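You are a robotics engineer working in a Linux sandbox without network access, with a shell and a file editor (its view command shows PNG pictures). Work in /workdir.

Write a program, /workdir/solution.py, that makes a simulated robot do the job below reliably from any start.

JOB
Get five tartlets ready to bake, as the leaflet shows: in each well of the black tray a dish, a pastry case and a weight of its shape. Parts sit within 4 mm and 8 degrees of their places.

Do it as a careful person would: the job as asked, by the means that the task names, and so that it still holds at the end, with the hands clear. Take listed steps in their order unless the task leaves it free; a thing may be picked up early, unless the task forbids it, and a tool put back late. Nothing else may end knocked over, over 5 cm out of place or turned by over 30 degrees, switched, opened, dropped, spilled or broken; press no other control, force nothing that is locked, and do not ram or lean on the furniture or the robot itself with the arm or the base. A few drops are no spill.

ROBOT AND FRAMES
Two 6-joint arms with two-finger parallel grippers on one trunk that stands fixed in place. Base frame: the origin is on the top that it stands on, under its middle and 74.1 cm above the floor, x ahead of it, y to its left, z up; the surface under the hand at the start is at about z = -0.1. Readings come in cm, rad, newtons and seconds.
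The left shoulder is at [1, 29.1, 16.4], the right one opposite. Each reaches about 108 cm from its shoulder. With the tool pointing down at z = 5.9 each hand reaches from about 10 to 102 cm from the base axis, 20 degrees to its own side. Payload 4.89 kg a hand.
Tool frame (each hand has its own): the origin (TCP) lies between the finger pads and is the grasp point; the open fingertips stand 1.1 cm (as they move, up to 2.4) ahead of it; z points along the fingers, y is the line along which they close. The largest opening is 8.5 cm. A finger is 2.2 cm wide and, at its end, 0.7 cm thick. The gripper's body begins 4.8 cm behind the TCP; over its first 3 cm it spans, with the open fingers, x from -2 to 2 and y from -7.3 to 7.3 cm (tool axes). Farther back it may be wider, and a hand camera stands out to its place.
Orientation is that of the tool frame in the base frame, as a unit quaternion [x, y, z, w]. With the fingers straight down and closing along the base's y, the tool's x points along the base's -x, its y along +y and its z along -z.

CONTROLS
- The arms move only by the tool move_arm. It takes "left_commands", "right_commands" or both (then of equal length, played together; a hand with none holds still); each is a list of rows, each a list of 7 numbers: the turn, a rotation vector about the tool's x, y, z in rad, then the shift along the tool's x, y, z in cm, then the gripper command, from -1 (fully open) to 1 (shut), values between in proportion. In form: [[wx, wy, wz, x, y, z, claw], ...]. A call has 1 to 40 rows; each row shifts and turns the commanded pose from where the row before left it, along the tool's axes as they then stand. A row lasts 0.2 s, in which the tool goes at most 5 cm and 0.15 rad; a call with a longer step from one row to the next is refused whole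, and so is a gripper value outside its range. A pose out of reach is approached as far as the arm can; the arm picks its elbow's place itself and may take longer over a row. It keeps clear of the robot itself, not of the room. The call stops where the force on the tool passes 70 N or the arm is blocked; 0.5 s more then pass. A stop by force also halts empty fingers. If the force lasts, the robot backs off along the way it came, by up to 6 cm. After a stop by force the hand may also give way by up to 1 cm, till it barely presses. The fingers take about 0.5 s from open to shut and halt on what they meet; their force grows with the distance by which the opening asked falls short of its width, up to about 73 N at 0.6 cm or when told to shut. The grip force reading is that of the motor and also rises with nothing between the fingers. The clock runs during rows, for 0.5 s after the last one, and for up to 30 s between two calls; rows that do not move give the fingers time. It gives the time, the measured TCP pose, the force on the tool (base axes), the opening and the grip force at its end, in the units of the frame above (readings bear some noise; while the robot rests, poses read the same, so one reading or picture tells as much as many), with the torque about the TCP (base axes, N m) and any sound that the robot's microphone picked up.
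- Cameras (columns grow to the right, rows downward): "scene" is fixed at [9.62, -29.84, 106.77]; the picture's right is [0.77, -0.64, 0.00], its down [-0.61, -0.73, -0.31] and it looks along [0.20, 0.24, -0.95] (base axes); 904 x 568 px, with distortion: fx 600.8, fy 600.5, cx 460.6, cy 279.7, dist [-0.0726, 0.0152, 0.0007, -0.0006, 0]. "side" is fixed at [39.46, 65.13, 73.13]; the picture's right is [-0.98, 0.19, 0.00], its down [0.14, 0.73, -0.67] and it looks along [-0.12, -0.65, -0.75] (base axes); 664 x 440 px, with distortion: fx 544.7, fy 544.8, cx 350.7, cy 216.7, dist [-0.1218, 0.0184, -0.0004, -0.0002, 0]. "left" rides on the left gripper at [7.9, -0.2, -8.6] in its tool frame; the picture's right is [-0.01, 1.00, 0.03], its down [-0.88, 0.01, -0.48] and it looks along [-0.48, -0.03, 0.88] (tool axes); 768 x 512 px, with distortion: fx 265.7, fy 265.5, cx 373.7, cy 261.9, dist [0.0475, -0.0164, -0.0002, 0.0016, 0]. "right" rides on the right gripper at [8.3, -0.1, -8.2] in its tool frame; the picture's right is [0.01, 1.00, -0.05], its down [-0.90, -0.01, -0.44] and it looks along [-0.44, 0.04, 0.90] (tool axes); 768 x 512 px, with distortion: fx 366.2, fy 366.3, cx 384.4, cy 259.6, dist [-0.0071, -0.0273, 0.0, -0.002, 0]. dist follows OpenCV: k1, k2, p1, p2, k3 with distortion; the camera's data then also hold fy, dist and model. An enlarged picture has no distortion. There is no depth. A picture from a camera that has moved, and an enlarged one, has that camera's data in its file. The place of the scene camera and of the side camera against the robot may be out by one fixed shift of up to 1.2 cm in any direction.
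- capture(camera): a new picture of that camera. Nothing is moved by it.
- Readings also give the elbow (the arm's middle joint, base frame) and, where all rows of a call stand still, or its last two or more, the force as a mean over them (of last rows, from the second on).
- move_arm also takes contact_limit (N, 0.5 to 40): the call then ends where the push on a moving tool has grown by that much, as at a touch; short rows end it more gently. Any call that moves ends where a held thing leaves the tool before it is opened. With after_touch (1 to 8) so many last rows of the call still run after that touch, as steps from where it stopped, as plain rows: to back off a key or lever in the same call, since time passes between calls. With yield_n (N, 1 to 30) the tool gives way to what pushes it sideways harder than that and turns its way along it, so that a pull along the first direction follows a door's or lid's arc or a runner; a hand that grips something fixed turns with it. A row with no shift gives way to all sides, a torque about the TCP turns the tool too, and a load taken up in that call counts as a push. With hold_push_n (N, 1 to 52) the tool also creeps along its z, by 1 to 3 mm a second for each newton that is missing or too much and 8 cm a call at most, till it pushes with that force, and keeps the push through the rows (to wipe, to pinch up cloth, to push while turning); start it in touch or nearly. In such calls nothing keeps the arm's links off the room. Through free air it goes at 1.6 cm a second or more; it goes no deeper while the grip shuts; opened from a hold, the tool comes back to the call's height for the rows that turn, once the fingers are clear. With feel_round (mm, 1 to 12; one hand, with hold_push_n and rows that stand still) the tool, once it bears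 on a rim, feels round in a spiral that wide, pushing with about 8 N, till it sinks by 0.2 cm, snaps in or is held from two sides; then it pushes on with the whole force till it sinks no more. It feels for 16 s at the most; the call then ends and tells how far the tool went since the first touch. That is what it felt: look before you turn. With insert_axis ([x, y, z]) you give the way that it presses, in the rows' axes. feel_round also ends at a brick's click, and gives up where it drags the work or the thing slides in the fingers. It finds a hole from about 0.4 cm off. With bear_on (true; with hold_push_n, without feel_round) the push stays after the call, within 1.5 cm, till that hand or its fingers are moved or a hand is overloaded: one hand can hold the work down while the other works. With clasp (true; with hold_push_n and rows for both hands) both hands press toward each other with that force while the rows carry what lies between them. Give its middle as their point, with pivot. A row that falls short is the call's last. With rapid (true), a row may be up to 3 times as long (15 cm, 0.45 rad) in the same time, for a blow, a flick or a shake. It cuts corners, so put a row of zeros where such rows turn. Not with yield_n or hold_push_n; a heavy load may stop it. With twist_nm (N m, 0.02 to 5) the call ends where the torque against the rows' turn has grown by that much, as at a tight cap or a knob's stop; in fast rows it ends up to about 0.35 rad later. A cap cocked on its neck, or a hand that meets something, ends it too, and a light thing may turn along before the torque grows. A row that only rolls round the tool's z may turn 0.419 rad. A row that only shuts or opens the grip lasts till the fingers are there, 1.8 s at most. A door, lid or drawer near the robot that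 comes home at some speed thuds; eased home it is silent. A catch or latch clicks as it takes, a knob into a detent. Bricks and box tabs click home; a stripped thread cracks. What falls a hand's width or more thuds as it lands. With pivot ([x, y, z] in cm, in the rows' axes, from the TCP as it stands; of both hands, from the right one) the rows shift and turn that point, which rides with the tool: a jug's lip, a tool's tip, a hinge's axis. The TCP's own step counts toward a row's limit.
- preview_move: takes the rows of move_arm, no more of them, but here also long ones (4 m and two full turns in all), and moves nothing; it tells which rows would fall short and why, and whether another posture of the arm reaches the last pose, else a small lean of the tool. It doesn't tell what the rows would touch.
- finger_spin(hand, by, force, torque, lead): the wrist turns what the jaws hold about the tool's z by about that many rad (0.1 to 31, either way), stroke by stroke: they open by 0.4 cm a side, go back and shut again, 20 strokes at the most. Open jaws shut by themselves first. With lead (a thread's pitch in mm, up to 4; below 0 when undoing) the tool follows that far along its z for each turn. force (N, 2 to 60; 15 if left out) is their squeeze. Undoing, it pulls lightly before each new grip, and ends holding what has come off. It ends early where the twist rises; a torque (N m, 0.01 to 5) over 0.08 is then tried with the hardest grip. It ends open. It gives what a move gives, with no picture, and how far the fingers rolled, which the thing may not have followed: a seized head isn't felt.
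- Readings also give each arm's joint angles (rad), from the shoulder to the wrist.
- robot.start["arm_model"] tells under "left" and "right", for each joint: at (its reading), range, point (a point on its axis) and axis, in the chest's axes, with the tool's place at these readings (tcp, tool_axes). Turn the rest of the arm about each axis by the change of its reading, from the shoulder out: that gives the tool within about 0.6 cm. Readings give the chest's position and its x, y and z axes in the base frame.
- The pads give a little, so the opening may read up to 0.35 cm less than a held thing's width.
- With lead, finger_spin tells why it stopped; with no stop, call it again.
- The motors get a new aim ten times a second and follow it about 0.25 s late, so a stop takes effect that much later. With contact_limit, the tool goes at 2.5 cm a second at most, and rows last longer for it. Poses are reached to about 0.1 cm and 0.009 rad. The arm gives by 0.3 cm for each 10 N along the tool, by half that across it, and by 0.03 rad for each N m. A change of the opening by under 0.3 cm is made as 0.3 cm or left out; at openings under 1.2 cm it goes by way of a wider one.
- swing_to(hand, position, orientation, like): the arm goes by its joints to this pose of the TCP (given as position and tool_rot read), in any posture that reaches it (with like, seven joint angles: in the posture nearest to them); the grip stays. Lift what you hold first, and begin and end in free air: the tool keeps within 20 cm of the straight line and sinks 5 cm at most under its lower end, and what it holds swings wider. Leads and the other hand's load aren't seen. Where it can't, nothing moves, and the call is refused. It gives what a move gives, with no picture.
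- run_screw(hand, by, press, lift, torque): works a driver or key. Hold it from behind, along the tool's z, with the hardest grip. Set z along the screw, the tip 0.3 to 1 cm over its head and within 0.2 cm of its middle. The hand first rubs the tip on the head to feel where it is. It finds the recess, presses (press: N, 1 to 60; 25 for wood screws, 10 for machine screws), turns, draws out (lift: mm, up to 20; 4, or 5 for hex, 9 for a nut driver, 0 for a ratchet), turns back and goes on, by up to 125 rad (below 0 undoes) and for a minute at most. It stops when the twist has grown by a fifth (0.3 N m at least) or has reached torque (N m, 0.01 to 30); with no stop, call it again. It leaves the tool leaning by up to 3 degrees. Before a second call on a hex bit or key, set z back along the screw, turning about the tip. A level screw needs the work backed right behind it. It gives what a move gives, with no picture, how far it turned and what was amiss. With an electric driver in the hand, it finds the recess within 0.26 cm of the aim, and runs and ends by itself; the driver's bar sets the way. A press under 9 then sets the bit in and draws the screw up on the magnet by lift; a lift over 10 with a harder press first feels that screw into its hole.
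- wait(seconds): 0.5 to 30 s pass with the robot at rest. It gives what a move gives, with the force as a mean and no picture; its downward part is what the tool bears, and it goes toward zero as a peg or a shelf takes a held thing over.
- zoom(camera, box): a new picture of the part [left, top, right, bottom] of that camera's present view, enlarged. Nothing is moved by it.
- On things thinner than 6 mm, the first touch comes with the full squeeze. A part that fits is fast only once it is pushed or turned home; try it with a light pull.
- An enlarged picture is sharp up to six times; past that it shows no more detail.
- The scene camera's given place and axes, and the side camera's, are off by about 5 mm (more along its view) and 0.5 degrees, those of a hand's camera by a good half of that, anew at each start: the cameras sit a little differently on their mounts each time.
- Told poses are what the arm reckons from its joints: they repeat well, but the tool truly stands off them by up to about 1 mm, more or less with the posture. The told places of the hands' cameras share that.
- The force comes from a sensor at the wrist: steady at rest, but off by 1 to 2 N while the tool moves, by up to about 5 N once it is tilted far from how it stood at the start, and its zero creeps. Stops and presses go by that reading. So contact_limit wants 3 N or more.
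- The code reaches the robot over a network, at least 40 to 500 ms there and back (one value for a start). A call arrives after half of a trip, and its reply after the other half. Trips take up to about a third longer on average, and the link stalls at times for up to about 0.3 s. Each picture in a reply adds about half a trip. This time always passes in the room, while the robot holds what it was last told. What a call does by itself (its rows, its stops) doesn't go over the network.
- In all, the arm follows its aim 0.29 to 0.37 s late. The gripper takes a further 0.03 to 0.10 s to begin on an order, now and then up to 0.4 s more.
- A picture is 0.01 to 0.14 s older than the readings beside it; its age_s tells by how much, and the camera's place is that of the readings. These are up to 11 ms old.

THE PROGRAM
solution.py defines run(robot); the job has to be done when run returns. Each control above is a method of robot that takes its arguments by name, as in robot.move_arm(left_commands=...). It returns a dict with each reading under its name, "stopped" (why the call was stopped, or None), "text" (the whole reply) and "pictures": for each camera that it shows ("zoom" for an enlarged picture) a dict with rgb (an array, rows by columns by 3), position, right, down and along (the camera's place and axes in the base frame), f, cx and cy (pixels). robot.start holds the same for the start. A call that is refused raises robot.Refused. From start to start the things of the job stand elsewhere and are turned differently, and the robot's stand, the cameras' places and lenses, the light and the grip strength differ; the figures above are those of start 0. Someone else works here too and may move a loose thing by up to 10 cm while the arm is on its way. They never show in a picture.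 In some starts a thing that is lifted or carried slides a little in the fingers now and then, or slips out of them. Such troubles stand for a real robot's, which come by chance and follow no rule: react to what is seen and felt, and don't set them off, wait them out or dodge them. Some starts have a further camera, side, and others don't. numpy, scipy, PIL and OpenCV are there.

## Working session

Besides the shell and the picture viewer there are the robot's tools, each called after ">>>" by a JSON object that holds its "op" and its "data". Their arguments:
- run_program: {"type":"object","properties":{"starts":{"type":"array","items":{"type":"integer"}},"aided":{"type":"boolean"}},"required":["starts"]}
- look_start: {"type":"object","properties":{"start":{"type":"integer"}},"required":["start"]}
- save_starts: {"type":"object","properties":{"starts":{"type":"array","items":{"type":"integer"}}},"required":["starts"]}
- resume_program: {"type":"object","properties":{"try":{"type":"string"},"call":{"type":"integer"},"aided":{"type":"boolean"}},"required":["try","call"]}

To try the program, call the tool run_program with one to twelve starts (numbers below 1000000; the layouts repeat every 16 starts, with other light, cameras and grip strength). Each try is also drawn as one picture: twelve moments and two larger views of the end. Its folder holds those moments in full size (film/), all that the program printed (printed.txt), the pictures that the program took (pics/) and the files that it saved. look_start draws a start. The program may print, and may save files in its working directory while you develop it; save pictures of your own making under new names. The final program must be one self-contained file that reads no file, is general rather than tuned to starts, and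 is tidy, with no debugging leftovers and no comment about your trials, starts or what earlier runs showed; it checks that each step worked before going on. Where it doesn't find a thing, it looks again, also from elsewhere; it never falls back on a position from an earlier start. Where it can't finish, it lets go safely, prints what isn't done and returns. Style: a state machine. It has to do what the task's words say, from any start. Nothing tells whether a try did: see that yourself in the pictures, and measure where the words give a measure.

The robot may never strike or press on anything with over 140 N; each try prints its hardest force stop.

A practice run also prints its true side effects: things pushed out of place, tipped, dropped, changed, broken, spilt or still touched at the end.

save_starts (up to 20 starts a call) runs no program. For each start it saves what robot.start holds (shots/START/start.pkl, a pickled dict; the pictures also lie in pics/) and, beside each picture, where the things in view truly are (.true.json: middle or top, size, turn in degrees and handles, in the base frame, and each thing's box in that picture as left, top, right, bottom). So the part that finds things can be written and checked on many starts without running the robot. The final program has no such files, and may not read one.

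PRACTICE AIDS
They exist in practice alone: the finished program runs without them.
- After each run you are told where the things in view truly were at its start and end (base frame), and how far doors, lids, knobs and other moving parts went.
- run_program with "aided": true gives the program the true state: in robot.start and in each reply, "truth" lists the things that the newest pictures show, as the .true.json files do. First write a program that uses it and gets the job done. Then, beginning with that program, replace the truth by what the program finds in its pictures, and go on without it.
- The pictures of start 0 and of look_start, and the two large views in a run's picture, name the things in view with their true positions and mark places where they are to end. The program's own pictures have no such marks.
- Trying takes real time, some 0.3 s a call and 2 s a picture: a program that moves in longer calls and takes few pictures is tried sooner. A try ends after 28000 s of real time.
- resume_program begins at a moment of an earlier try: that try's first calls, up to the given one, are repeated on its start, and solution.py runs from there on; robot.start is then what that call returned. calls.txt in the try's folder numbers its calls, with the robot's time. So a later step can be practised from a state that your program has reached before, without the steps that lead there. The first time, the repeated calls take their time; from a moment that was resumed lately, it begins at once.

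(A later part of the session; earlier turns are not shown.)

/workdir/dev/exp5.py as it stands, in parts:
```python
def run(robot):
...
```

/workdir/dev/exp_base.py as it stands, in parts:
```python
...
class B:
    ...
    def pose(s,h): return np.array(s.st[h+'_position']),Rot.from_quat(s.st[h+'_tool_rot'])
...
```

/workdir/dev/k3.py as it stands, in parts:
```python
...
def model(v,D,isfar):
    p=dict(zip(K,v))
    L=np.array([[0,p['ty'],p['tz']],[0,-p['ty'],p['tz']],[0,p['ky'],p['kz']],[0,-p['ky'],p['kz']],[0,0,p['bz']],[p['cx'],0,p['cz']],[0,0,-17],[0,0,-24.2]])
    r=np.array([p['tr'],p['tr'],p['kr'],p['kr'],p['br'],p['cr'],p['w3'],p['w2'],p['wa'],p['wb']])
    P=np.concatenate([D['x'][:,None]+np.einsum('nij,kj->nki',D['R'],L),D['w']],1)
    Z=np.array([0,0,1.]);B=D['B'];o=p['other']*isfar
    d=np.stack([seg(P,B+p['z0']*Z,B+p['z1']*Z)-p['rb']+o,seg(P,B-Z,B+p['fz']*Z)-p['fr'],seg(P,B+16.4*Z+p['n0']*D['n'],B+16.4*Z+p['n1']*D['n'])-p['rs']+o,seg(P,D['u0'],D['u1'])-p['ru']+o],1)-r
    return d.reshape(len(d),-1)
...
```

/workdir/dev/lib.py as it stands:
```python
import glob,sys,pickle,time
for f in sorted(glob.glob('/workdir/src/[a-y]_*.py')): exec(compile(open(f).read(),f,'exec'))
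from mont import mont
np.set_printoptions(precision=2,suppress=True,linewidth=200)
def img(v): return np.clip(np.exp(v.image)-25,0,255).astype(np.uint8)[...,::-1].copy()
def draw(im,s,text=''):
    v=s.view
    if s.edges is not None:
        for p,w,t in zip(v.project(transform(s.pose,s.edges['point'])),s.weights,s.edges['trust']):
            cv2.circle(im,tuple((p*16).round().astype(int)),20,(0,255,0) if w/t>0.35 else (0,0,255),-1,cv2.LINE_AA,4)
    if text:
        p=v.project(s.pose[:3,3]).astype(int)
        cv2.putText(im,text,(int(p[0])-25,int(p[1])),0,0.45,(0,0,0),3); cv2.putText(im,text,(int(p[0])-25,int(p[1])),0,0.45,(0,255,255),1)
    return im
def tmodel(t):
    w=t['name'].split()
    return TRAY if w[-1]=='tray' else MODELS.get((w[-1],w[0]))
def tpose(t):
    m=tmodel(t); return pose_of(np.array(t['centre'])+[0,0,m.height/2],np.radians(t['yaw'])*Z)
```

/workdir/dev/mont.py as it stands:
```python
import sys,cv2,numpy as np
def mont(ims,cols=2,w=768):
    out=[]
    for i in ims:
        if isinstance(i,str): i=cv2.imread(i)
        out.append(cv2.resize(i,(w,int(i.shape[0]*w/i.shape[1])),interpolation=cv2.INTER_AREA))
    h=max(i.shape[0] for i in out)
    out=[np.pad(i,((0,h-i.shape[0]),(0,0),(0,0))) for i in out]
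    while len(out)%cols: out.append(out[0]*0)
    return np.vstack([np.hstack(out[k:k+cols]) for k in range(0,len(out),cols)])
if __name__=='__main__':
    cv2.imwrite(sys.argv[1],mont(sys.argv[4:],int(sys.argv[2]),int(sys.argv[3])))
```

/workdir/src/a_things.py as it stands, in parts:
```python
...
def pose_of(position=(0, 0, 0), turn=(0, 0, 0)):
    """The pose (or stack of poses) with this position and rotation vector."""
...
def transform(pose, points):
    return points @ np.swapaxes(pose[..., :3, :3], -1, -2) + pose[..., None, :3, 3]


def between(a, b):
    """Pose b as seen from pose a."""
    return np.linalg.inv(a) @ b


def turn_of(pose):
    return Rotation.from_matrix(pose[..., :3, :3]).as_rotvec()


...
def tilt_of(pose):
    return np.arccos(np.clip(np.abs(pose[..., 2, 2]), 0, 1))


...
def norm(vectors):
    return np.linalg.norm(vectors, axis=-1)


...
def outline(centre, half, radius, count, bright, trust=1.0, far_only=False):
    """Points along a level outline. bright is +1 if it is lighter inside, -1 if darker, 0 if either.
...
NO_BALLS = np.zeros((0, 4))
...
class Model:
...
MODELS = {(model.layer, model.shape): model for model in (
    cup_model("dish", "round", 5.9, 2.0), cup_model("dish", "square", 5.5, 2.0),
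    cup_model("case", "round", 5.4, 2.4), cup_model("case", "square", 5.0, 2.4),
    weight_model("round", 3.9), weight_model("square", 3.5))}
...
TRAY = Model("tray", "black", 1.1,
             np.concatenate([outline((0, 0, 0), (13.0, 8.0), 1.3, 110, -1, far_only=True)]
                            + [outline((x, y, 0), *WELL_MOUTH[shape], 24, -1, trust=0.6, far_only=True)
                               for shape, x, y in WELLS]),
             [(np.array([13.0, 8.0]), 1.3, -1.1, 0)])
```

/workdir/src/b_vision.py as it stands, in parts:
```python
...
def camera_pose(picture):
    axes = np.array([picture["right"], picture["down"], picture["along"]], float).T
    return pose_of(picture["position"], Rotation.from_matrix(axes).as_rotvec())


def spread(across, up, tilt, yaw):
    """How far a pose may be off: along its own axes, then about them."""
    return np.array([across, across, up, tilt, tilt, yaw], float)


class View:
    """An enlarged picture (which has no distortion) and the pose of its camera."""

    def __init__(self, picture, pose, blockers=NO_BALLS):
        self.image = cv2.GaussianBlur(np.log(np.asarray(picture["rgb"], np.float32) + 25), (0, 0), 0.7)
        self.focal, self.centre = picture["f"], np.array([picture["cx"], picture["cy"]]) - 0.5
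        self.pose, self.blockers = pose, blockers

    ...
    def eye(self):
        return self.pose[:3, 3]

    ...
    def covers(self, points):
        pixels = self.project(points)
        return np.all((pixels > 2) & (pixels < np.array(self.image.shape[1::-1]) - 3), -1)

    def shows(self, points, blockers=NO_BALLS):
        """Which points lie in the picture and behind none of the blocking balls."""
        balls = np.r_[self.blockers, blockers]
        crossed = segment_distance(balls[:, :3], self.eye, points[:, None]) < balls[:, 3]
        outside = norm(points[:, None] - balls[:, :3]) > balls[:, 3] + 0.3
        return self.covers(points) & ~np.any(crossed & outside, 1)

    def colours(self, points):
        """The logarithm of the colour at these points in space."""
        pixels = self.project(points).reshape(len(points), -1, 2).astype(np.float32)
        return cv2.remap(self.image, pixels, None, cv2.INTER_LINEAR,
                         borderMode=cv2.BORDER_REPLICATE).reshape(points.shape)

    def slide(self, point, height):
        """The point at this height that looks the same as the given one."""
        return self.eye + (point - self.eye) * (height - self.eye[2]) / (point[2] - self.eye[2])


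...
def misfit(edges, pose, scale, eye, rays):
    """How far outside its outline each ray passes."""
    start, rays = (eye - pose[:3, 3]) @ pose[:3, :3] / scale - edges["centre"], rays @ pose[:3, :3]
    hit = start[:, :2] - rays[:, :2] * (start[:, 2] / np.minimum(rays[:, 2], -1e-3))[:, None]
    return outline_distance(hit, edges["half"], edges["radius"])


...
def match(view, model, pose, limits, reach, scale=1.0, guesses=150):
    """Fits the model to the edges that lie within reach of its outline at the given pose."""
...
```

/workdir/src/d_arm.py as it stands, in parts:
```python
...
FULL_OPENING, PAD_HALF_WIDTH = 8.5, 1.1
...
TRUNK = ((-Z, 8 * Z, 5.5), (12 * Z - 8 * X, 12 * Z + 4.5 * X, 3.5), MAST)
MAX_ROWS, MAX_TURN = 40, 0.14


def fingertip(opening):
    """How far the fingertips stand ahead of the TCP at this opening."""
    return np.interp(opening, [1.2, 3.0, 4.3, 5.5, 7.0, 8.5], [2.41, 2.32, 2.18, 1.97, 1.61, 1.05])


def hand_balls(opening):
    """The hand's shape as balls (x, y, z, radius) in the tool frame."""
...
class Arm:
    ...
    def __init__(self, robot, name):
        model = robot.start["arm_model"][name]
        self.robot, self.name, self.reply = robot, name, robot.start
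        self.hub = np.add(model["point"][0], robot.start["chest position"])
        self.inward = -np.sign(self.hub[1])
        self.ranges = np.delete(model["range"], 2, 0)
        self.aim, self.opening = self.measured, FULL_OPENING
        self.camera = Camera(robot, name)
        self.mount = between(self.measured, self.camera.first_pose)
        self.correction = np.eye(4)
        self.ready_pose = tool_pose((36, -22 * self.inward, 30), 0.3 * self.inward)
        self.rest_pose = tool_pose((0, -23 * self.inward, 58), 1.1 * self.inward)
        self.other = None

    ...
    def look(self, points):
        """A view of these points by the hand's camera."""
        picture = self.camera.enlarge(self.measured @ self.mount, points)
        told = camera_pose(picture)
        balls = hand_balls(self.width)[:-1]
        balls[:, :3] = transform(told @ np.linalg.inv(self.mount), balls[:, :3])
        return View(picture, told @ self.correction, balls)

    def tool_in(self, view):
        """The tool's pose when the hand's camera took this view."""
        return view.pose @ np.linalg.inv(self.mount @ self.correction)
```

```bash
cd /workdir/dev && cat >> lib.py <<'E'
def toolpose(r,n): return pose_of(r[n+'_position'],Rotation.from_quat(r[n+'_tool_rot']).as_rotvec())
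class Shot:
    def view(s,corr=np.eye(4)):
        pic=dict(s.pic,rgb=cv2.imread(s.file)[...,::-1])
        if s.cam in('left','right'):
            b=hand_balls(s.width)[:-1]; b[:,:3]=transform(s.tool,b[:,:3])
            return View(pic,camera_pose(pic)@corr,b)
        return View(pic,camera_pose(pic))
def load(run):
    d=glob.glob('/workdir/runs/*'+run)[0] if not run.startswith('/') else run
    L=pickle.load(open(d+'/log.pkl','rb')); files=sorted(glob.glob(d+'/pics/*_zoom.png'),key=lambda f:int(f.split('/')[-1].split('_')[0]))
    out=[]; last=L[0]['reply']
    for i,l in enumerate(L):
        if 'left_position' in l['reply']: last=l['reply']
        if l['call']=='zoom' and len(out)<len(files):
            s=Shot(); s.i=i; s.file=files[len(out)]; s.pic=l['pics']['zoom']; s.cam=l['kw']['camera']; s.tag=l['tag']; s.truth=l['reply'].get('truth'); s.extra=l.get('extra')
            if s.cam in('left','right'): s.tool=toolpose(last,s.cam); s.width=last[s.cam+'_width']
            out.append(s)
    return L,out
E
cat > c0.py <<'E'
from lib import *
res={}
for d in sorted(glob.glob('/workdir/runs/007_*')):
    L,S=load(d)
    for cam in('left','right'):
        obs=[]
        for s in S:
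            if s.cam!=cam or s.tag=='pads': continue
            v=s.view()
            for t in s.truth:
                m=tmodel(t)
                if m is None or t['tilt']>1 or m.layer=='weight': continue
                g=match(v,m,tpose(t),spread(0.5,0.5,0.01,0.03),1.0)
                if g.visible>(0.3 if m is TRAY else 0.9) and g.score>0.45: obs.append((g,tpose(t),tuple(t['centre'])))
        keys=sorted({o[2] for o in obs})
        def r(x):
            C=pose_of(x[:3],x[3:6]); out=[x[:3]/1,x[3:6]/0.02,x[6:]]
            for g,p,k in obs:
                P=g.view.pose@C; rays=g.rays@g.view.pose[:3,:3]@P[:3,:3].T
                e=x[6+4*keys.index(k):][:4]
                out.append(misfit(g.edges,p@pose_of(e[:3]*0.03,e[3]*0.005*Z),1,P[:3,3],rays)*np.sqrt(g.weights)/0.2)
            return np.concatenate(out)
        f=least_squares(r,np.zeros(6+4*len(keys)),method='lm')
        sd=np.sqrt(np.diag(np.linalg.inv(f.jac.T@f.jac)))
        print(d[-7:],cam,len(obs),f.x[:3],np.degrees(f.x[3:6]),'rms',round(np.sqrt(np.mean(f.fun**2))*0.2,3),sd[:3], round(L[0]['pics'][cam]['f']))
        res[d,cam]=pose_of(f.x[:3],f.x[3:6])
pickle.dump(res,open('truecal.pkl','wb'))
E
python3 c0.py
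cat > c1.py <<'E'
from lib import *
res=pickle.load(open('truecal.pkl','rb')); ims=[]; acc=0
for d in sorted(glob.glob('/workdir/runs/007_*')):
    L,S=load(d)
    for cam in('left','right'):
        s=[s for s in S if s.cam==cam and s.tag=='pads'][1]; v=s.view(res[d,cam])
        two=[]
        for sg in(-1,1):
            z,y=np.meshgrid(np.arange(2,-3.5,-0.02),np.arange(3.5,5.5,0.02)[::sg]*sg,indexing='ij')
            P=np.stack([y*0+1.1,y,z],-1)
            two.append(v.colours(transform(s.tool,P.reshape(-1,3)).reshape(P.shape)))
        im=np.hstack(two); acc=acc+np.hypot(*np.gradient(im.mean(2)))
        ims.append(np.clip((im-3.5)*130,0,255).astype(np.uint8)[...,::-1].copy())
ims.append(cv2.cvtColor(np.clip(acc*200,0,255).astype(np.uint8),cv2.COLOR_GRAY2BGR))
for im in ims:
    for x in(62,137): im[::6,x]=(0,255,0)
    im[47,::6]=im[235,::6]=(0,255,0)
cv2.imwrite('a.png',mont(ims,7,240))
E
python3 c1.py
```

```text
start33 left 15 [0.08 0.   0.45] [-0.06 -0.19 -0.  ] rms 0.033 [0.04 0.05 0.03] 291
start33 right 18 [ 0.15 -0.05  0.07] [ 0.15  0.39 -0.04] rms 0.042 [0.03 0.05 0.02] 325
start34 left 14 [-0.01 -0.15  0.4 ] [-0.07 -0.25 -0.2 ] rms 0.042 [0.04 0.05 0.03] 241
start34 right 16 [ 0.17 -0.1  -0.43] [ 0.11  0.12 -0.14] rms 0.045 [0.03 0.05 0.03] 251
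start35 left 18 [0.03 0.24 0.07] [ 0.17  0.04 -0.19] rms 0.052 [0.04 0.04 0.02] 269
start35 right 19 [-0.01  0.03 -0.67] [ 0.08 -0.07 -0.26] rms 0.051 [0.04 0.05 0.02] 251
start36 left 18 [ 0.27 -0.02  0.27] [ 0.31  0.15 -0.1 ] rms 0.052 [0.04 0.04 0.02] 304
start36 right 19 [ 0.34  0.08 -0.38] [0.12 0.09 0.21] rms 0.042 [0.04 0.05 0.03] 254
start37 left 13 [-0.    0.17 -0.03] [ 0.02 -0.13  0.22] rms 0.039 [0.05 0.06 0.03] 295
start37 right 17 [ 0.21 -0.2  -0.73] [-0.02 -0.   -0.1 ] rms 0.047 [0.04 0.05 0.03] 271
start39 left 15 [-0.1  -0.19 -0.25] [ 0.27 -0.01  0.09] rms 0.039 [0.04 0.05 0.02] 228
start39 right 15 [ 0.16  0.1  -0.61] [-0.06  0.07  0.09] rms 0.039 [0.04 0.05 0.03] 248
start42 left 17 [-0.27  0.06 -0.08] [ 0.22  0.19 -0.14] rms 0.047 [0.04 0.05 0.02] 227
start42 right 18 [-0.02  0.04  0.06] [0.38 0.45 0.24] rms 0.051 [0.04 0.05 0.03] 277
start43 left 17 [ 0.21 -0.2   0.41] [ 0.08  0.09 -0.27] rms 0.038 [0.04 0.05 0.02] 234
start43 right 18 [-0.08  0.06 -0.28] [ 0.19 -0.11 -0.33] rms 0.047 [0.04 0.05 0.02] 259
start45 left 17 [ 0.03 -0.01 -0.35] [ 0.01  0.07 -0.08] rms 0.051 [0.04 0.05 0.02] 269
start45 right 20 [-0.01  0.02 -0.7 ] [0.33 0.05 0.02] rms 0.041 [0.03 0.05 0.02] 253
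start46 left 19 [ 0.12  0.35 -0.36] [-0.15 -0.1   0.38] rms 0.038 [0.04 0.04 0.02] 265
start46 right 21 [-0.02  0.12 -0.04] [ 0.12 -0.06 -0.05] rms 0.042 [0.03 0.04 0.02] 247
```

View /workdir/dev/a.png

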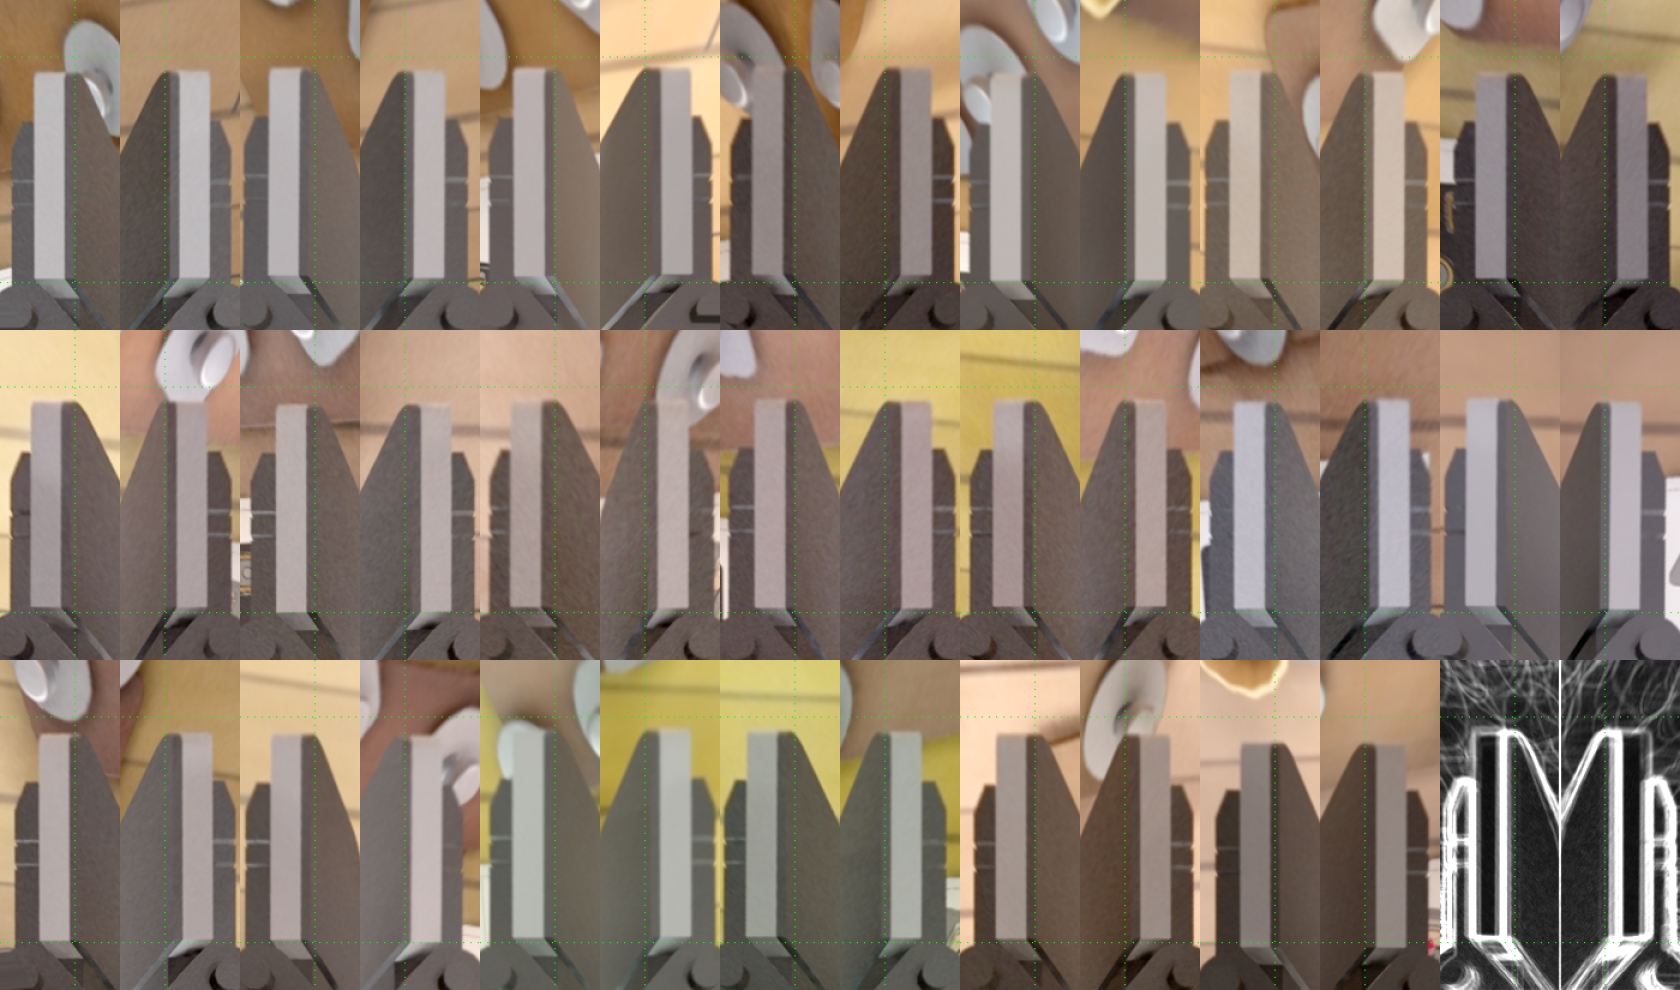

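```bash
cd /workdir/dev && cat > c2.py <<'E'
from lib import *
res=pickle.load(open('truecal.pkl','rb'))
PAD_FRAME=np.array([[0,0,1,8.0],[1,0,0,0],[0,1,0,-8.5],[0,0,0,1]])
PADS=Model("pads","open",0,np.concatenate([outline((y,7.585,-6.9),(0.255,1.715),0.02,60,+1) for y in(-4.665,4.665)]),[])
E=[]
for d in sorted(glob.glob('/workdir/runs/007_*')):
    L,S=load(d)
    for cam in('left','right'):
        for s in S:
            if s.cam==cam and s.tag=='pads':
                v=s.view(); v.blockers=NO_BALLS; P=s.tool@PAD_FRAME
                g=match(v,PADS,P,spread(0.35,0.35,0.004,0.004),1.2,guesses=300)
                C=between(v.pose,P@between(g.pose,v.pose))
                M=between(s.tool,v.pose)
                e=M@C@np.linalg.inv(M@res[d,cam]); e0=M@np.linalg.inv(M@res[d,cam])
                pts=np.array([[0,0,1],[0,0,7],[-8,0,25.]])
                E.append(np.r_[(transform(e,pts)-pts).ravel(),(transform(e0,pts)-pts)[0]])
                print(d[-2:],cam[0],round(g.score,2),round(g.visible,2),E[-1])
print(np.mean(E,0)); print(np.std(E,0))
E
python3 c2.py | awk 'NR%2==1 || NR>40'
```

```text
33 l 0.86 1.0 [-0.02  0.04  0.01 -0.01  0.05  0.01  0.01  0.1   0.02  0.23 -0.07 -0.38]
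33 r 0.9 1.0 [-0.05  0.01  0.03 -0.06 -0.02  0.03 -0.11 -0.14  0.01 -0.06 -0.23 -0.1 ]
34 l 0.8 1.0 [-0.06 -0.01 -0.   -0.05  0.01 -0.   -0.02  0.07  0.01  0.02  0.04 -0.42]
34 r 0.8 1.0 [-0.1  -0.03  0.02 -0.11 -0.03  0.02 -0.14 -0.05  0.01 -0.32 -0.22  0.3 ]
35 l 0.88 1.0 [-0.03 -0.03  0.06 -0.05 -0.03  0.06 -0.1  -0.05  0.04  0.22 -0.06  0.03]
35 r 0.86 1.0 [-0.06  0.03  0.04 -0.07  0.04  0.04 -0.1   0.06  0.03 -0.25 -0.04  0.61]
36 l 0.85 1.0 [ 0.01 -0.    0.06 -0.02 -0.02  0.06 -0.1  -0.07  0.02  0.05 -0.31 -0.28]
36 r 0.85 1.0 [-0.09 -0.03  0.08 -0.1  -0.04  0.08 -0.13 -0.05  0.07 -0.14 -0.35  0.35]
37 l 0.86 1.0 [-0.06 -0.03  0.08 -0.06 -0.02  0.08 -0.08  0.02  0.07  0.14  0.05  0.09]
37 r 0.84 1.0 [-0.06 -0.06  0.04 -0.06 -0.06  0.04 -0.05 -0.05  0.04 -0.47 -0.28  0.57]
39 l 0.87 1.0 [-0.03  0.01  0.04 -0.06  0.01  0.04 -0.14  0.01  0.   -0.3   0.13  0.12]
39 r 0.85 1.0 [-0.09 -0.04  0.07 -0.09 -0.04  0.07 -0.08 -0.05  0.08 -0.22 -0.14  0.59]
42 l 0.92 1.0 [-0.02  0.04  0.   -0.04  0.02  0.   -0.1  -0.05 -0.02 -0.02  0.23  0.05]
42 r 0.9 1.0 [-0.05  0.07  0.   -0.09  0.02  0.   -0.18 -0.13 -0.04  0.01 -0.07 -0.09]
43 l 0.9 1.0 [-0.03 -0.04  0.07 -0.04 -0.04  0.07 -0.06 -0.07  0.06  0.   -0.21 -0.49]
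43 r 0.86 1.0 [ 0.    0.05  0.04 -0.02  0.06  0.04 -0.07  0.08  0.02 -0.09  0.1   0.25]
45 l 0.89 1.0 [-0.05  0.01  0.06 -0.05  0.01  0.06 -0.05 -0.02  0.06 -0.16 -0.02  0.31]
45 r 0.87 1.0 [-0.04  0.04  0.03 -0.07  0.04  0.03 -0.16  0.03 -0.01 -0.34  0.02  0.59]
46 l 0.81 1.0 [-0.01 -0.06  0.08  0.   -0.06  0.08  0.05 -0.02  0.1   0.21 -0.06  0.49]
46 r 0.86 1.0 [ 0.02 -0.    0.06  0.01  0.    0.06 -0.03  0.02  0.04  0.07  0.03  0.07]
[-0.05 -0.    0.06 -0.06 -0.01  0.06 -0.09 -0.02  0.04 -0.07 -0.07  0.13]
[0.03 0.05 0.1  0.03 0.04 0.1  0.06 0.06 0.1  0.2  0.15 0.34]
```

```bash
cd /workdir/dev && sed -i 's/4\.665/4.635/g' c2.py && python3 c2.py | awk 'NR%2==0 || NR>40' | cut -c1-60
```

```text
33 l 0.93 1.0 [-0.08 -0.03  0.09 -0.08 -0.01  0.09 -0.05  0.
33 r 0.92 1.0 [-0.11  0.05  0.06 -0.12  0.02  0.06 -0.16 -0.
34 l 0.88 1.0 [-0.12 -0.02  0.04 -0.11  0.01  0.04 -0.1   0.
34 r 0.81 1.0 [-0.14 -0.03  0.07 -0.15 -0.04  0.07 -0.17 -0.
35 l 0.87 1.0 [-0.1   0.03  0.12 -0.11  0.03  0.12 -0.15  0.
35 r 0.9 1.0 [-0.09  0.06  0.09 -0.1   0.06  0.09 -0.14  0.0
36 l 0.85 1.0 [-0.06 -0.03  0.05 -0.09 -0.04  0.05 -0.17 -0.
36 r 0.82 1.0 [-0.1   0.    0.08 -0.12 -0.01  0.08 -0.15 -0.
37 l 0.89 1.0 [-0.1  -0.06  0.14 -0.11 -0.05  0.14 -0.12 -0.
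37 r 0.84 1.0 [-0.13 -0.    0.1  -0.13 -0.    0.1  -0.12 -0.
39 l 0.87 1.0 [-0.14 -0.05  0.1  -0.16 -0.05  0.1  -0.24 -0.
39 r 0.9 1.0 [-0.07  0.    0.04 -0.07 -0.    0.04 -0.06 -0.0
42 l 0.92 1.0 [-0.09 -0.02  0.07 -0.11 -0.03  0.07 -0.16 -0.
42 r 0.91 1.0 [-0.09  0.09  0.06 -0.12  0.04  0.06 -0.22 -0.
43 l 0.9 1.0 [-0.07 -0.09  0.09 -0.08 -0.09  0.09 -0.1  -0.1
43 r 0.82 1.0 [-0.05  0.08  0.1  -0.07  0.09  0.1  -0.12  0.
45 l 0.87 1.0 [-0.13 -0.03  0.1  -0.13 -0.04  0.1  -0.14 -0.
45 r 0.86 1.0 [-0.1   0.09  0.08 -0.13  0.08  0.08 -0.22  0.
46 l 0.79 1.0 [-0.08 -0.07  0.11 -0.07 -0.07  0.11 -0.02 -0.
46 r 0.82 1.0 [ 0.01 -0.05  0.14  0.   -0.05  0.14 -0.03 -0.
[-0.09 -0.    0.09 -0.1  -0.01  0.09 -0.13 -0.02  0.07 -0.07
[0.03 0.05 0.03 0.03 0.04 0.03 0.06 0.07 0.03 0.2  0.15 0.34
```

```bash
cd /workdir && cat > src/c_find.py <<'E'


# ---------------------------------------------------------------------------------------------
# Finding things
# ---------------------------------------------------------------------------------------------

WORK_AREA = np.array([[2.0, -68.0], [60.0, 68.0]])
TYPICAL_FOOT = 0.2      # parts stand on the table or on a thin board, both near z = 0


def turns_of(model):
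    """Enough turns about its axis to try a model in every way round."""
    return np.radians({"round": [0], "square": np.arange(0, 90, 10)}.get(model.shape, np.arange(0, 360, 4)))


def propose(view, model, foot, area, count):
    """Level poses within the area at which the view, seen from above, has edges like the model's."""
    cell = 0.3 if model is TRAY else 0.12
    edges = model.edges[(model.edges["trust"] == 1) | (model is TRAY)][::2]
    margin = int(norm(edges["point"][:, :2]).max() / cell) + 2
    xs, ys = (np.arange(low - margin * cell, high + margin * cell, cell) for low, high in area.T)
    top = foot + model.height
    grid = np.stack(np.broadcast_arrays(xs[:, None], ys, top + edges["point"][0, 2]), -1)
    by_x, by_y = np.gradient(cv2.GaussianBlur(view.colours(grid), (0, 0), 0.8), axis=(0, 1))
    doubled = np.sum((by_x + 1j * by_y) ** 2, -1) * view.covers(grid)
    doubled /= np.abs(doubled) + 0.04 * np.sqrt(np.abs(doubled)) + 1e-9
    channels = [cv2.dilate(np.maximum(np.real(doubled * np.exp(-2j * np.pi * k / 12)), 0).astype(np.float32),
                           np.ones((3, 3))) ** 2 for k in range(12)]
    rows, columns = len(xs) - 2 * margin, len(ys) - 2 * margin
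    best, best_turn = np.zeros((2, rows, columns), np.float32)
    for turn in turns_of(model):
        offsets = np.rint(transform(pose_of(turn=turn * Z), edges["point"])[:, :2] / cell).astype(int) + margin
        kinds = np.rint((np.arctan2(edges["normal"][:, 1], edges["normal"][:, 0]) + turn) * 12 / np.pi).astype(int)
        score = sum(channels[kind % 12][i:i + rows, j:j + columns] for (i, j), kind in zip(offsets, kinds))
        best_turn[score > best] = turn
        best = np.maximum(best, score)
    peaks = np.argwhere((best == maximum_filter(best, int(3 / cell))) & (best > 0.12 * len(edges)))
    peaks = sorted(peaks, key=lambda peak: -best[tuple(peak)])[:count]
    return [pose_of((xs[i + margin], ys[j + margin], top), best_turn[i, j] * Z) for i, j in peaks]


def inner_colour(sighting):
    """The typical colour (as a logarithm) inside the model's main outline."""
    edges = sighting.model.edges[sighting.model.edges["trust"] == 1]
    inside = np.concatenate([edges["centre"] + share * (edges["point"] - edges["centre"]) for share in (0.5, 0.75)])
    points = transform(sighting.pose, inside)
    shown = sighting.view.shows(points)
    return np.median(sighting.view.colours(points[shown] if shown.any() else points), 0)
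E
cd dev && cat > d0.py <<'E'
from lib import *
from multiprocessing import Pool
def job(d):
    L,S=load(d); out=[]
    T=[t for s in S for t in s.truth if tmodel(t)]; T=list({tuple(t['centre']):t for t in T}.values())
    for s in S:
        if s.tag!='survey': continue
        v=s.view(); area=np.array([[4,v.eye[1]-32],[56,v.eye[1]+32]]); t0=time.time()
        for key in (('dish','round'),('dish','square'),('case','round'),('case','square'),('weight','round'),('weight','square'),None):
            m=MODELS.get(key,TRAY)
            for rank,p in enumerate(propose(v,m,-0.5 if m is TRAY else 0.2,area,3 if m is TRAY else 14)):
                g=match(v,m,p,spread(0.6,1.0,0.005,0.05) if m is TRAY else spread(0.6,1.0,0.2,0.1),0.8,guesses=80)
                if g.edges is None: continue
                t=min(T,key=lambda t:norm(np.array(t['centre'][:2])-transform(g.pose,np.array([[0,0,-m.height/2]]))[0,:2]))
                c=transform(g.pose,np.array([[0,0,-m.height/2]]))[0]
                dist=norm(np.array(t['centre'][:2])-v.slide(c,t['centre'][2])[:2])
                out.append(dict(run=d,i=s.i,model=m.name,rank=rank,score=g.score,vis=g.visible,col=inner_colour(g),pose=g.pose,true=tmodel(t).name if dist<1.5 else None,t=t,c=c))
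    print(d,time.time()-t0,len(T))
    return out
with Pool(2) as p: R=sum(p.map(job,sorted(glob.glob('/workdir/runs/00[67]_*'))),[])
pickle.dump(R,open('det.pkl','wb'))
E
OMP_NUM_THREADS=1 OPENBLAS_NUM_THREADS=1 python3 d0.py; python3 -c "import matplotlib; print(matplotlib.__version__)"
```

```text
/workdir/runs/007_start34 1.552675485610962 16
/workdir/runs/007_start35 1.6223196983337402 16
/workdir/runs/007_start36 1.5641162395477295 16
/workdir/runs/007_start37 1.554142951965332 16
/workdir/runs/007_start43 1.629654884338379 16
/workdir/runs/007_start45 1.4268486499786377 16
/workdir/runs/006_start12 1.5223283767700195 16
/workdir/runs/007_start33 1.654374361038208 16
/workdir/runs/007_start39 1.5999774932861328 16
/workdir/runs/007_start42 1.5408661365509033 16
/workdir/runs/007_start46 1.6662647724151611 16Traceback (most recent call last):
  File "<string>", line 1, in <module>
    import matplotlib; print(matplotlib.__version__)
    ^^^^^^^^^^^^^^^^^
ModuleNotFoundError: No module named 'matplotlib'
```

```bash
cd /workdir/dev && cat > d1.py <<'E'
from lib import *
R=pickle.load(open('det.pkl','rb'))
q=lambda a:np.percentile(a,[0,2,10,50,90,98,100]) if len(a) else None
for name in sorted({r['model'] for r in R}):
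    A=[r for r in R if r['model']==name and r['vis']>0.85]
    G=[r for r in A if r['true']==name]
    print(name,len(G),'score',q([r['score'] for r in G]),'rank',q([r['rank'] for r in G]))
    print('   R-B',q([r['col'][0]-r['col'][2] for r in G]),'lum',q([r['col'].mean() for r in G]))
    print('   dz',q([r['c'][2]-r['t']['centre'][2] for r in G]),'dtilt',q([np.degrees(tilt_of(r['pose']))-r['t']['tilt'] for r in G]))
    for tn in sorted({str(r['true']) for r in A}-{name}):
        B=[r for r in A if str(r['true'])==tn]
        print('      ',tn,len(B),q([r['score'] for r in B])[3:], sum(r['score']>0.45 for r in B))
E
python3 d1.py; python3 mont.py a.png 4 400 $(for d in ../runs/007_*; do ls $d/pics/*zoom.png | sed -n 4p; done)
```

```text
black tray 33 score [0.41 0.46 0.53 0.62 0.71 0.72 0.73] rank [0. 0. 0. 0. 0. 0. 0.]
   R-B [-0.05 -0.04 -0.04  0.03  0.11  0.16  0.16] lum [4.35 4.36 4.4  4.56 4.71 4.8  4.81]
   dz [-0.7  -0.69 -0.58 -0.15  0.38  0.54  0.62] dtilt [0.01 0.01 0.04 0.11 0.17 0.2  0.22]
       None 146 [0.26 0.36 0.41 0.48] 2
       round case 1 [0.2 0.2 0.2 0.2] 0
       square dish 1 [0.12 0.12 0.12 0.12] 0
round case 105 score [0.37 0.59 0.63 0.68 0.72 0.75 0.76] rank [0. 0. 0. 1. 2. 3. 8.]
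   R-B [0.42 0.42 0.46 0.63 0.73 0.78 0.79] lum [4.51 4.57 4.73 4.93 5.2  5.29 5.36]
   dz [-0.34 -0.25 -0.02  0.33  0.8   0.99  1.1 ] dtilt [-13.36  -1.13   0.2    1.     2.34   3.24   3.56]
       None 423 [0.22 0.32 0.35 0.48] 1
       round dish 99 [0.61 0.72 0.76 0.77] 89
       round weight 44 [0.21 0.29 0.32 0.35] 0
       square case 65 [0.31 0.34 0.36 0.37] 0
       square dish 63 [0.29 0.32 0.32 0.33] 0
       square weight 12 [0.19 0.22 0.22 0.22] 0
round dish 98 score [0.61 0.63 0.65 0.68 0.71 0.74 0.75] rank [0. 0. 0. 0. 2. 3. 3.]
   R-B [-0.05 -0.03  0.    0.06  0.13  0.18  0.22] lum [4.88 4.99 5.11 5.3  5.54 5.6  5.63]
   dz [-0.32 -0.31 -0.1   0.29  0.73  0.87  0.94] dtilt [-2.78 -1.28 -0.74  0.44  1.56  2.05  2.51]
       None 411 [0.21 0.28 0.3  0.38] 0
       round case 105 [0.62 0.67 0.69 0.7 ] 78
       round weight 44 [0.2  0.26 0.29 0.32] 0
       square case 65 [0.27 0.3  0.32 0.33] 0
       square dish 65 [0.28 0.32 0.33 0.36] 0
       square weight 18 [0.19 0.22 0.23 0.23] 0
round weight 101 score [0.49 0.53 0.69 0.81 0.85 0.86 0.87] rank [0. 0. 0. 0. 2. 3. 4.]
   R-B [-0.06 -0.04 -0.03  0.02  0.16  0.19  0.2 ] lum [4.61 4.63 4.69 4.89 5.11 5.23 5.33]
   dz [-0.67 -0.64 -0.5   0.1   0.72  0.91  0.96] dtilt [-15.87 -14.85  -1.73   2.11   4.3    4.84   5.58]
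       None 288 [0.25 0.33 0.41 0.67] 3
       round case 107 [0.31 0.38 0.43 0.46] 2
       round dish 89 [0.3  0.38 0.43 0.46] 1
       square case 54 [0.28 0.33 0.36 0.37] 0
       square dish 56 [0.26 0.31 0.35 0.38] 0
       square weight 79 [0.4  0.45 0.46 0.52] 8
square case 65 score [0.48 0.49 0.58 0.62 0.66 0.67 0.69] rank [0. 0. 0. 0. 1. 2. 3.]
   R-B [0.42 0.44 0.48 0.63 0.78 0.85 0.89] lum [4.48 4.61 4.74 4.98 5.36 5.4  5.43]
   dz [-0.21 -0.15  0.01  0.32  0.72  0.92  0.98] dtilt [-4.57 -1.63  0.22  1.18  2.62  3.2   3.33]
       None 507 [0.28 0.36 0.4  0.43] 0
       round case 106 [0.26 0.3  0.32 0.34] 0
       round dish 99 [0.23 0.27 0.3  0.32] 0
       round weight 19 [0.24 0.28 0.31 0.33] 0
       square dish 64 [0.53 0.68 0.71 0.74] 52
       square weight 8 [0.3  0.34 0.34 0.34] 0
square dish 64 score [0.42 0.48 0.57 0.62 0.66 0.67 0.7 ] rank [0. 0. 0. 0. 1. 2. 2.]
   R-B [-0.06 -0.05  0.01  0.07  0.16  0.19  0.21] lum [4.71 4.84 5.1  5.27 5.52 5.59 5.62]
   dz [-0.3  -0.26 -0.16  0.15  0.59  0.93  1.08] dtilt [-11.49  -8.85  -1.73   0.65   1.46   1.95   2.3 ]
       None 448 [0.29 0.35 0.39 0.42] 0
       round case 108 [0.26 0.29 0.32 0.33] 0
       round dish 97 [0.23 0.27 0.3  0.34] 0
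       round weight 30 [0.25 0.29 0.31 0.31] 0
       square case 65 [0.46 0.57 0.59 0.61] 36
       square weight 14 [0.26 0.3  0.32 0.32] 0
square weight 80 score [0.43 0.57 0.72 0.81 0.85 0.86 0.87] rank [0. 0. 0. 0. 1. 2. 2.]
   R-B [-0.05 -0.04 -0.03  0.02  0.13  0.19  0.2 ] lum [4.59 4.6  4.73 4.88 5.05 5.17 5.19]
   dz [-0.77 -0.67 -0.56  0.18  0.68  0.8   0.89] dtilt [-21.   -18.11   0.5    2.23   4.26   4.82   5.31]
       None 335 [0.3  0.39 0.43 0.48] 3
       round case 92 [0.27 0.32 0.33 0.34] 0
       round dish 48 [0.27 0.32 0.35 0.36] 0
       round weight 102 [0.38 0.44 0.45 0.48] 4
       square case 59 [0.38 0.44 0.47 0.52] 6
       square dish 47 [0.36 0.41 0.42 0.46] 1
```

View /workdir/dev/a.png

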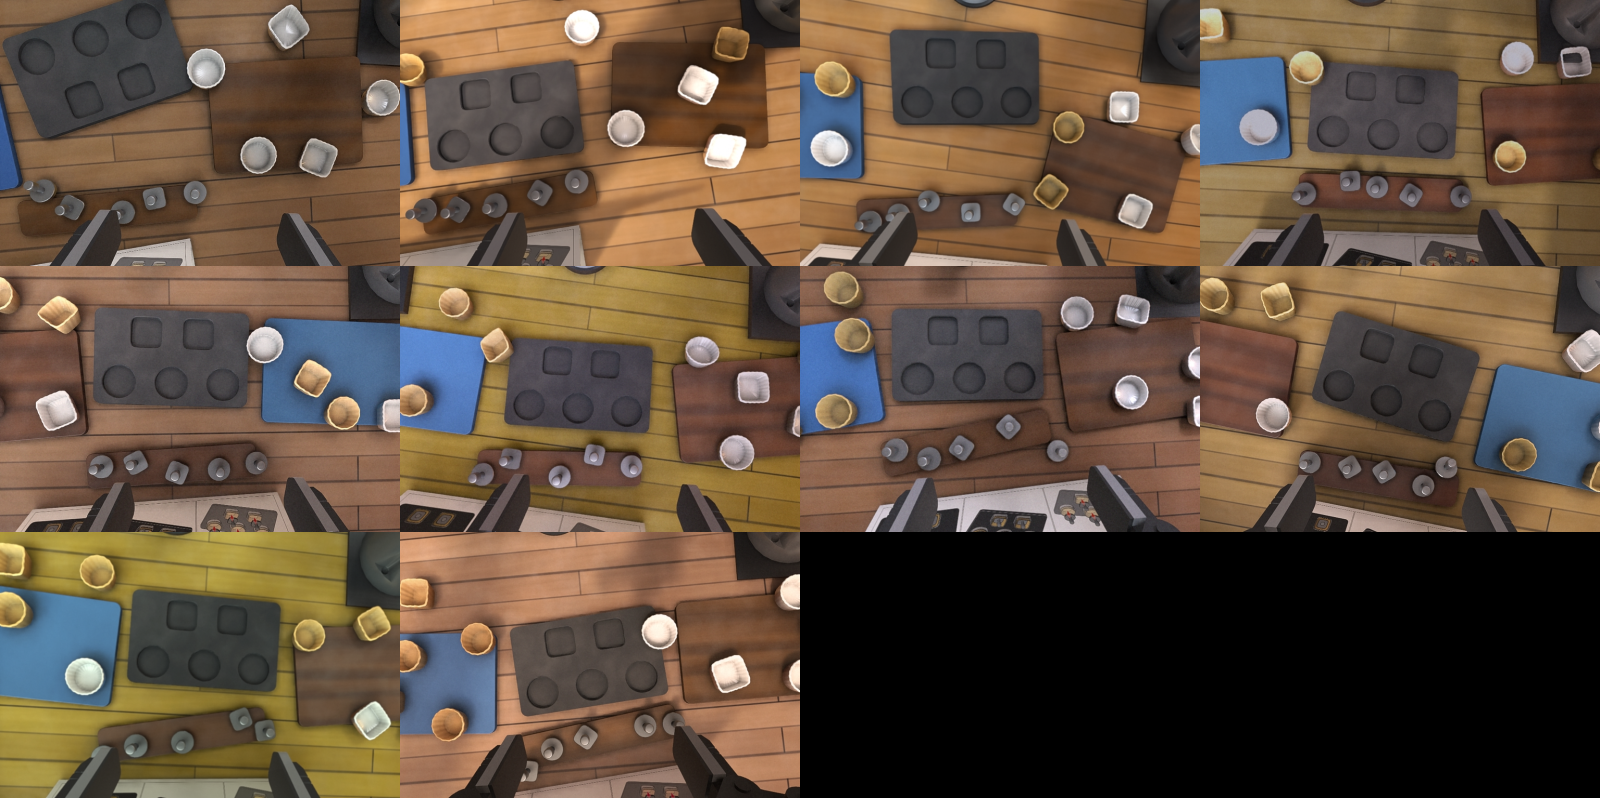

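```bash
cd /workdir && python3 - <<'E'
import re
p='src/d_arm.py'; s=open(p).read()
s=s.replace('''MAX_ROWS, MAX_TURN = 40, 0.14
''','''MAX_ROWS, MAX_TURN = 40, 0.14

# The light side faces of the open finger pads, in a frame at the hand camera's place.
PAD_FRAME = np.array([[0, 0, 1, 8.0], [1, 0, 0, 0], [0, 1, 0, -8.5], [0, 0, 0, 1]])
PADS = Model("pads", "open", 0.0,
             np.concatenate([outline((y, 7.585, -6.9), (0.255, 1.715), 0.02, 60, +1) for y in (-4.69, 4.69)]), [])
''')
s+='''
    def measure_camera(self):
        """Corrects the camera's told pose, and finds its colour cast, by how it sees the open fingers."""
        corners = np.array([[PAD_HALF_WIDTH, y, z] for y in (-5.8, 5.8) for z in (-3.2, 2.5)])
        view = self.look(transform(self.measured, corners))
        view.blockers = NO_BALLS
        pads = self.tool_in(view) @ PAD_FRAME
        sighting = match(view, PADS, pads, spread(0.35, 0.35, 0.004, 0.004), 1.2, guesses=300)
        if sighting.score > 0.6:
            found = self.correction @ between(view.pose, pads @ between(sighting.pose, view.pose))
            self.camera_measures.append(np.r_[found[:3, 3], turn_of(found), view.cast + warmth(sighting)])
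            typical = np.median(self.camera_measures, 0)
            self.correction, self.cast = pose_of(typical[:3], typical[3:6]), typical[6]
'''
s=s.replace("        self.correction = np.eye(4)\n","        self.correction, self.cast, self.camera_measures = np.eye(4), 0.0, []\n")
s=s.replace("View(picture, told @ self.correction, balls)","View(picture, told @ self.correction, balls, self.cast)")
open(p,'w').write(s)
p='src/b_vision.py'; s=open(p).read()
s=s.replace("pose, blockers=NO_BALLS):\n        self.image","pose, blockers=NO_BALLS, cast=0.05):\n        self.image").replace("self.pose, self.blockers = pose, blockers","self.pose, self.blockers, self.cast = pose, blockers, cast")
open(p,'w').write(s)
p='src/c_find.py'; s=open(p).read()
s=s[:s.index('def inner_colour')]+'''def warmth(sighting):
    """How much more red than blue the thing is within its main outline; about 0 for white and grey."""
    edges, view = sighting.model.edges[sighting.model.edges["trust"] == 1], sighting.view
    inside = np.concatenate([edges["centre"] + share * (edges["point"] - edges["centre"]) for share in (0.5, 0.75)])
    points = transform(sighting.pose, inside)
    shown = view.shows(points)
    colours = view.colours(points[shown] if shown.any() else points)
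    return np.percentile(colours[:, 0] - colours[:, 2], 65) - view.cast
'''
open(p,'w').write(s)
E
cd dev && cat >> lib.py <<'E'
def padcal(S,cam):
    M=[]
    for s in S:
        if s.cam==cam and s.tag in('pads','measure_camera'):
            v=s.view(); v.blockers=NO_BALLS; P=s.tool@PAD_FRAME
            g=match(v,PADS,P,spread(0.35,0.35,0.004,0.004),1.2,guesses=300)
            C=between(v.pose,P@between(g.pose,v.pose)); M.append(np.r_[C[:3,3],turn_of(C),v.cast+warmth(g)])
    m=np.median(M,0); return pose_of(m[:3],m[3:6]),m[6],np.ptp(M,axis=0)
E
cat > m0.py <<'E'
from lib import *
res=pickle.load(open('truecal.pkl','rb')); D={}; W={}
for d in sorted(glob.glob('/workdir/runs/007_*')):
    L,S=load(d); cal={c:padcal(S,c) for c in('left','right')}
    print(d[-2:],[(round(c[1],2),round(c[2][:3].max(),2)) for c in cal.values()])
    for s in S:
        if s.tag not in('survey','low'): continue
        v=s.view(cal[s.cam][0]); v.cast=cal[s.cam][1]
        for t in s.truth:
            m=tmodel(t)
            if m is None or t['tilt']>1: continue
            g=match(v,m,tpose(t),spread(0.15,0.02,0.002,0.02),0.4)
            if g.visible<(0.3 if m is TRAY else 0.9): continue
            W.setdefault(m.name,[]).append((warmth(g),warmth(g)+v.cast))
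            e=misfit(g.edges,tpose(t),1,v.eye,g.rays); n=g.edges['normal']@g.pose[:3,:3].T
            slope=np.sum(n*g.rays,1)/-g.rays[:,2]
            for ed,ee,sl,w in zip(g.edges,e,slope,g.weights):
                corner=m.shape!='round' and ed['radius']<ed['half'][0]-0.01 and abs(ed['normal'][0]*ed['normal'][1])>0.4
                D.setdefault((m.name,round(ed['half'][0],2),bool(corner)),[]).append((ee,sl,w/ed['trust']))
for k in sorted(D):
    a=np.array(D[k]); row=''
    for lo,hi in((-2,-.5),(-.5,-.25),(-.25,-.05),(-.05,.1),(.1,.3),(.3,.5),(.5,2)):
        b=a[(a[:,1]>lo)&(a[:,1]<=hi)]
        row+=f' {np.median(b[:,0]):+.2f}({b[:,2].mean():.1f})' if len(b)>10 else ' '*11
    print(f'{k[0]:14}{k[1]:5} {k[2]:d}',row)
for k in W: print(k,np.percentile(W[k],[0,5,50,95,100],axis=0).T.ravel())
E
python3 m0.py
```

```text
33 [(np.float64(0.07), np.float64(0.07)), (np.float64(0.04), np.float64(0.05))]
34 [(np.float64(0.1), np.float64(0.02)), (np.float64(0.11), np.float64(0.01))]
35 [(np.float64(0.13), np.float64(0.06)), (np.float64(0.22), np.float64(0.03))]
36 [(np.float64(0.05), np.float64(0.04)), (np.float64(0.08), np.float64(0.04))]
37 [(np.float64(0.13), np.float64(0.04)), (np.float64(0.16), np.float64(0.09))]
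39 [(np.float64(0.16), np.float64(0.08)), (np.float64(0.17), np.float64(0.1))]
42 [(np.float64(-0.02), np.float64(0.07)), (np.float64(-0.01), np.float64(0.03))]
43 [(np.float64(0.11), np.float64(0.05)), (np.float64(0.1), np.float64(0.03))]
45 [(np.float64(0.05), np.float64(0.04)), (np.float64(0.05), np.float64(0.06))]
46 [(np.float64(0.19), np.float64(0.03)), (np.float64(0.13), np.float64(0.05))]
black tray      2.6 0                                   -0.00(0.6) -0.04(0.4) -0.04(0.4) -0.11(0.4)
black tray      2.8 0                                   -0.02(0.6) -0.05(0.6) -0.06(0.5) -0.02(0.5)
black tray     13.0 0                                   +0.03(0.5) +0.01(0.6) +0.00(0.6) +0.01(0.7)
black tray     13.0 1                                   +0.02(0.5) +0.04(0.6) +0.01(0.6) +0.04(0.6)
round case      2.5 0  -0.02(0.6) -0.01(0.6) -0.03(0.6) -0.03(0.5) -0.06(0.5) -0.06(0.4) -0.05(0.3)
round case     2.67 0  +0.14(0.3) +0.14(0.3) +0.10(0.5) +0.06(0.6) +0.04(0.7) +0.00(0.8) -0.02(0.8)
round dish     2.75 0  -0.00(0.2) -0.03(0.3) -0.04(0.2) -0.00(0.3) -0.04(0.3) -0.02(0.3) -0.08(0.2)
round dish     2.92 0  +0.15(0.6) +0.13(0.5) +0.07(0.7) +0.06(0.7) +0.02(0.7) +0.01(0.8) -0.04(0.8)
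round weight   0.65 0             +0.01(0.3) -0.03(0.5) +0.01(0.5) +0.07(0.5) +0.11(0.5)           
round weight    1.9 0  -0.44(0.8) -0.07(0.8) -0.06(0.8) +0.01(0.8) +0.09(0.8) +0.15(0.7) +0.36(0.0)
square case     2.3 0  -0.02(0.3) -0.07(0.4) -0.05(0.3) -0.04(0.4) -0.05(0.4) -0.03(0.4) -0.03(0.3)
square case     2.3 1  -0.10(0.1) -0.08(0.1) -0.09(0.2) -0.13(0.1) -0.07(0.2) -0.03(0.1) -0.02(0.1)
square case    2.47 0  +0.13(0.5) +0.10(0.5) +0.07(0.6) +0.06(0.6) +0.02(0.7) +0.03(0.7) -0.02(0.7)
square case    2.47 1  +0.13(0.3) +0.15(0.3) +0.13(0.4) +0.06(0.5) +0.07(0.5) +0.02(0.7) +0.00(0.7)
square dish    2.55 0  +0.03(0.1) -0.01(0.2) -0.05(0.1) -0.03(0.2) -0.04(0.2) -0.06(0.2) -0.12(0.2)
square dish    2.55 1  +0.21(0.0) +0.24(0.0) +0.17(0.0) +0.07(0.0) +0.09(0.0) +0.02(0.0) -0.04(0.0)
square dish    2.72 0  +0.16(0.7) +0.12(0.7) +0.06(0.7) +0.04(0.8) -0.02(0.8) -0.02(0.7) -0.06(0.7)
square dish    2.72 1  +0.23(0.8) +0.08(0.9) +0.05(0.9) +0.00(0.9) +0.01(0.9) -0.05(0.9) -0.11(0.8)
square weight  0.65 0  -0.12(0.2) -0.00(0.4) -0.01(0.5) -0.01(0.5) +0.04(0.5) +0.07(0.5) +0.22(0.2)
square weight   1.7 0  -0.24(0.7) -0.09(0.9) -0.03(0.8) +0.01(0.8) +0.07(0.8) +0.15(0.6) +0.40(0.1)
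square weight   1.7 1  -0.02(0.5) -0.06(0.8) -0.05(0.8) +0.00(0.8) +0.09(0.7) +0.15(0.6) +0.20(0.1)
round dish [-0.15 -0.11  0.01  0.06  0.09 -0.02  0.01  0.09  0.21  0.23]
square dish [-0.09 -0.07 -0.01  0.06  0.06  0.    0.02  0.09  0.21  0.22]
black tray [-0.21 -0.17 -0.05  0.01  0.01 -0.04 -0.04  0.02  0.12  0.16]
round weight [-0.19 -0.16 -0.04  0.    0.01 -0.03 -0.02  0.02  0.17  0.18]
square weight [-0.18 -0.14 -0.04  0.    0.02 -0.04 -0.03  0.03  0.11  0.16]
round case [0.37 0.4  0.52 0.71 0.77 0.44 0.46 0.64 0.77 0.81]
square case [0.4  0.43 0.55 0.81 0.82 0.45 0.47 0.67 0.85 0.92]
```

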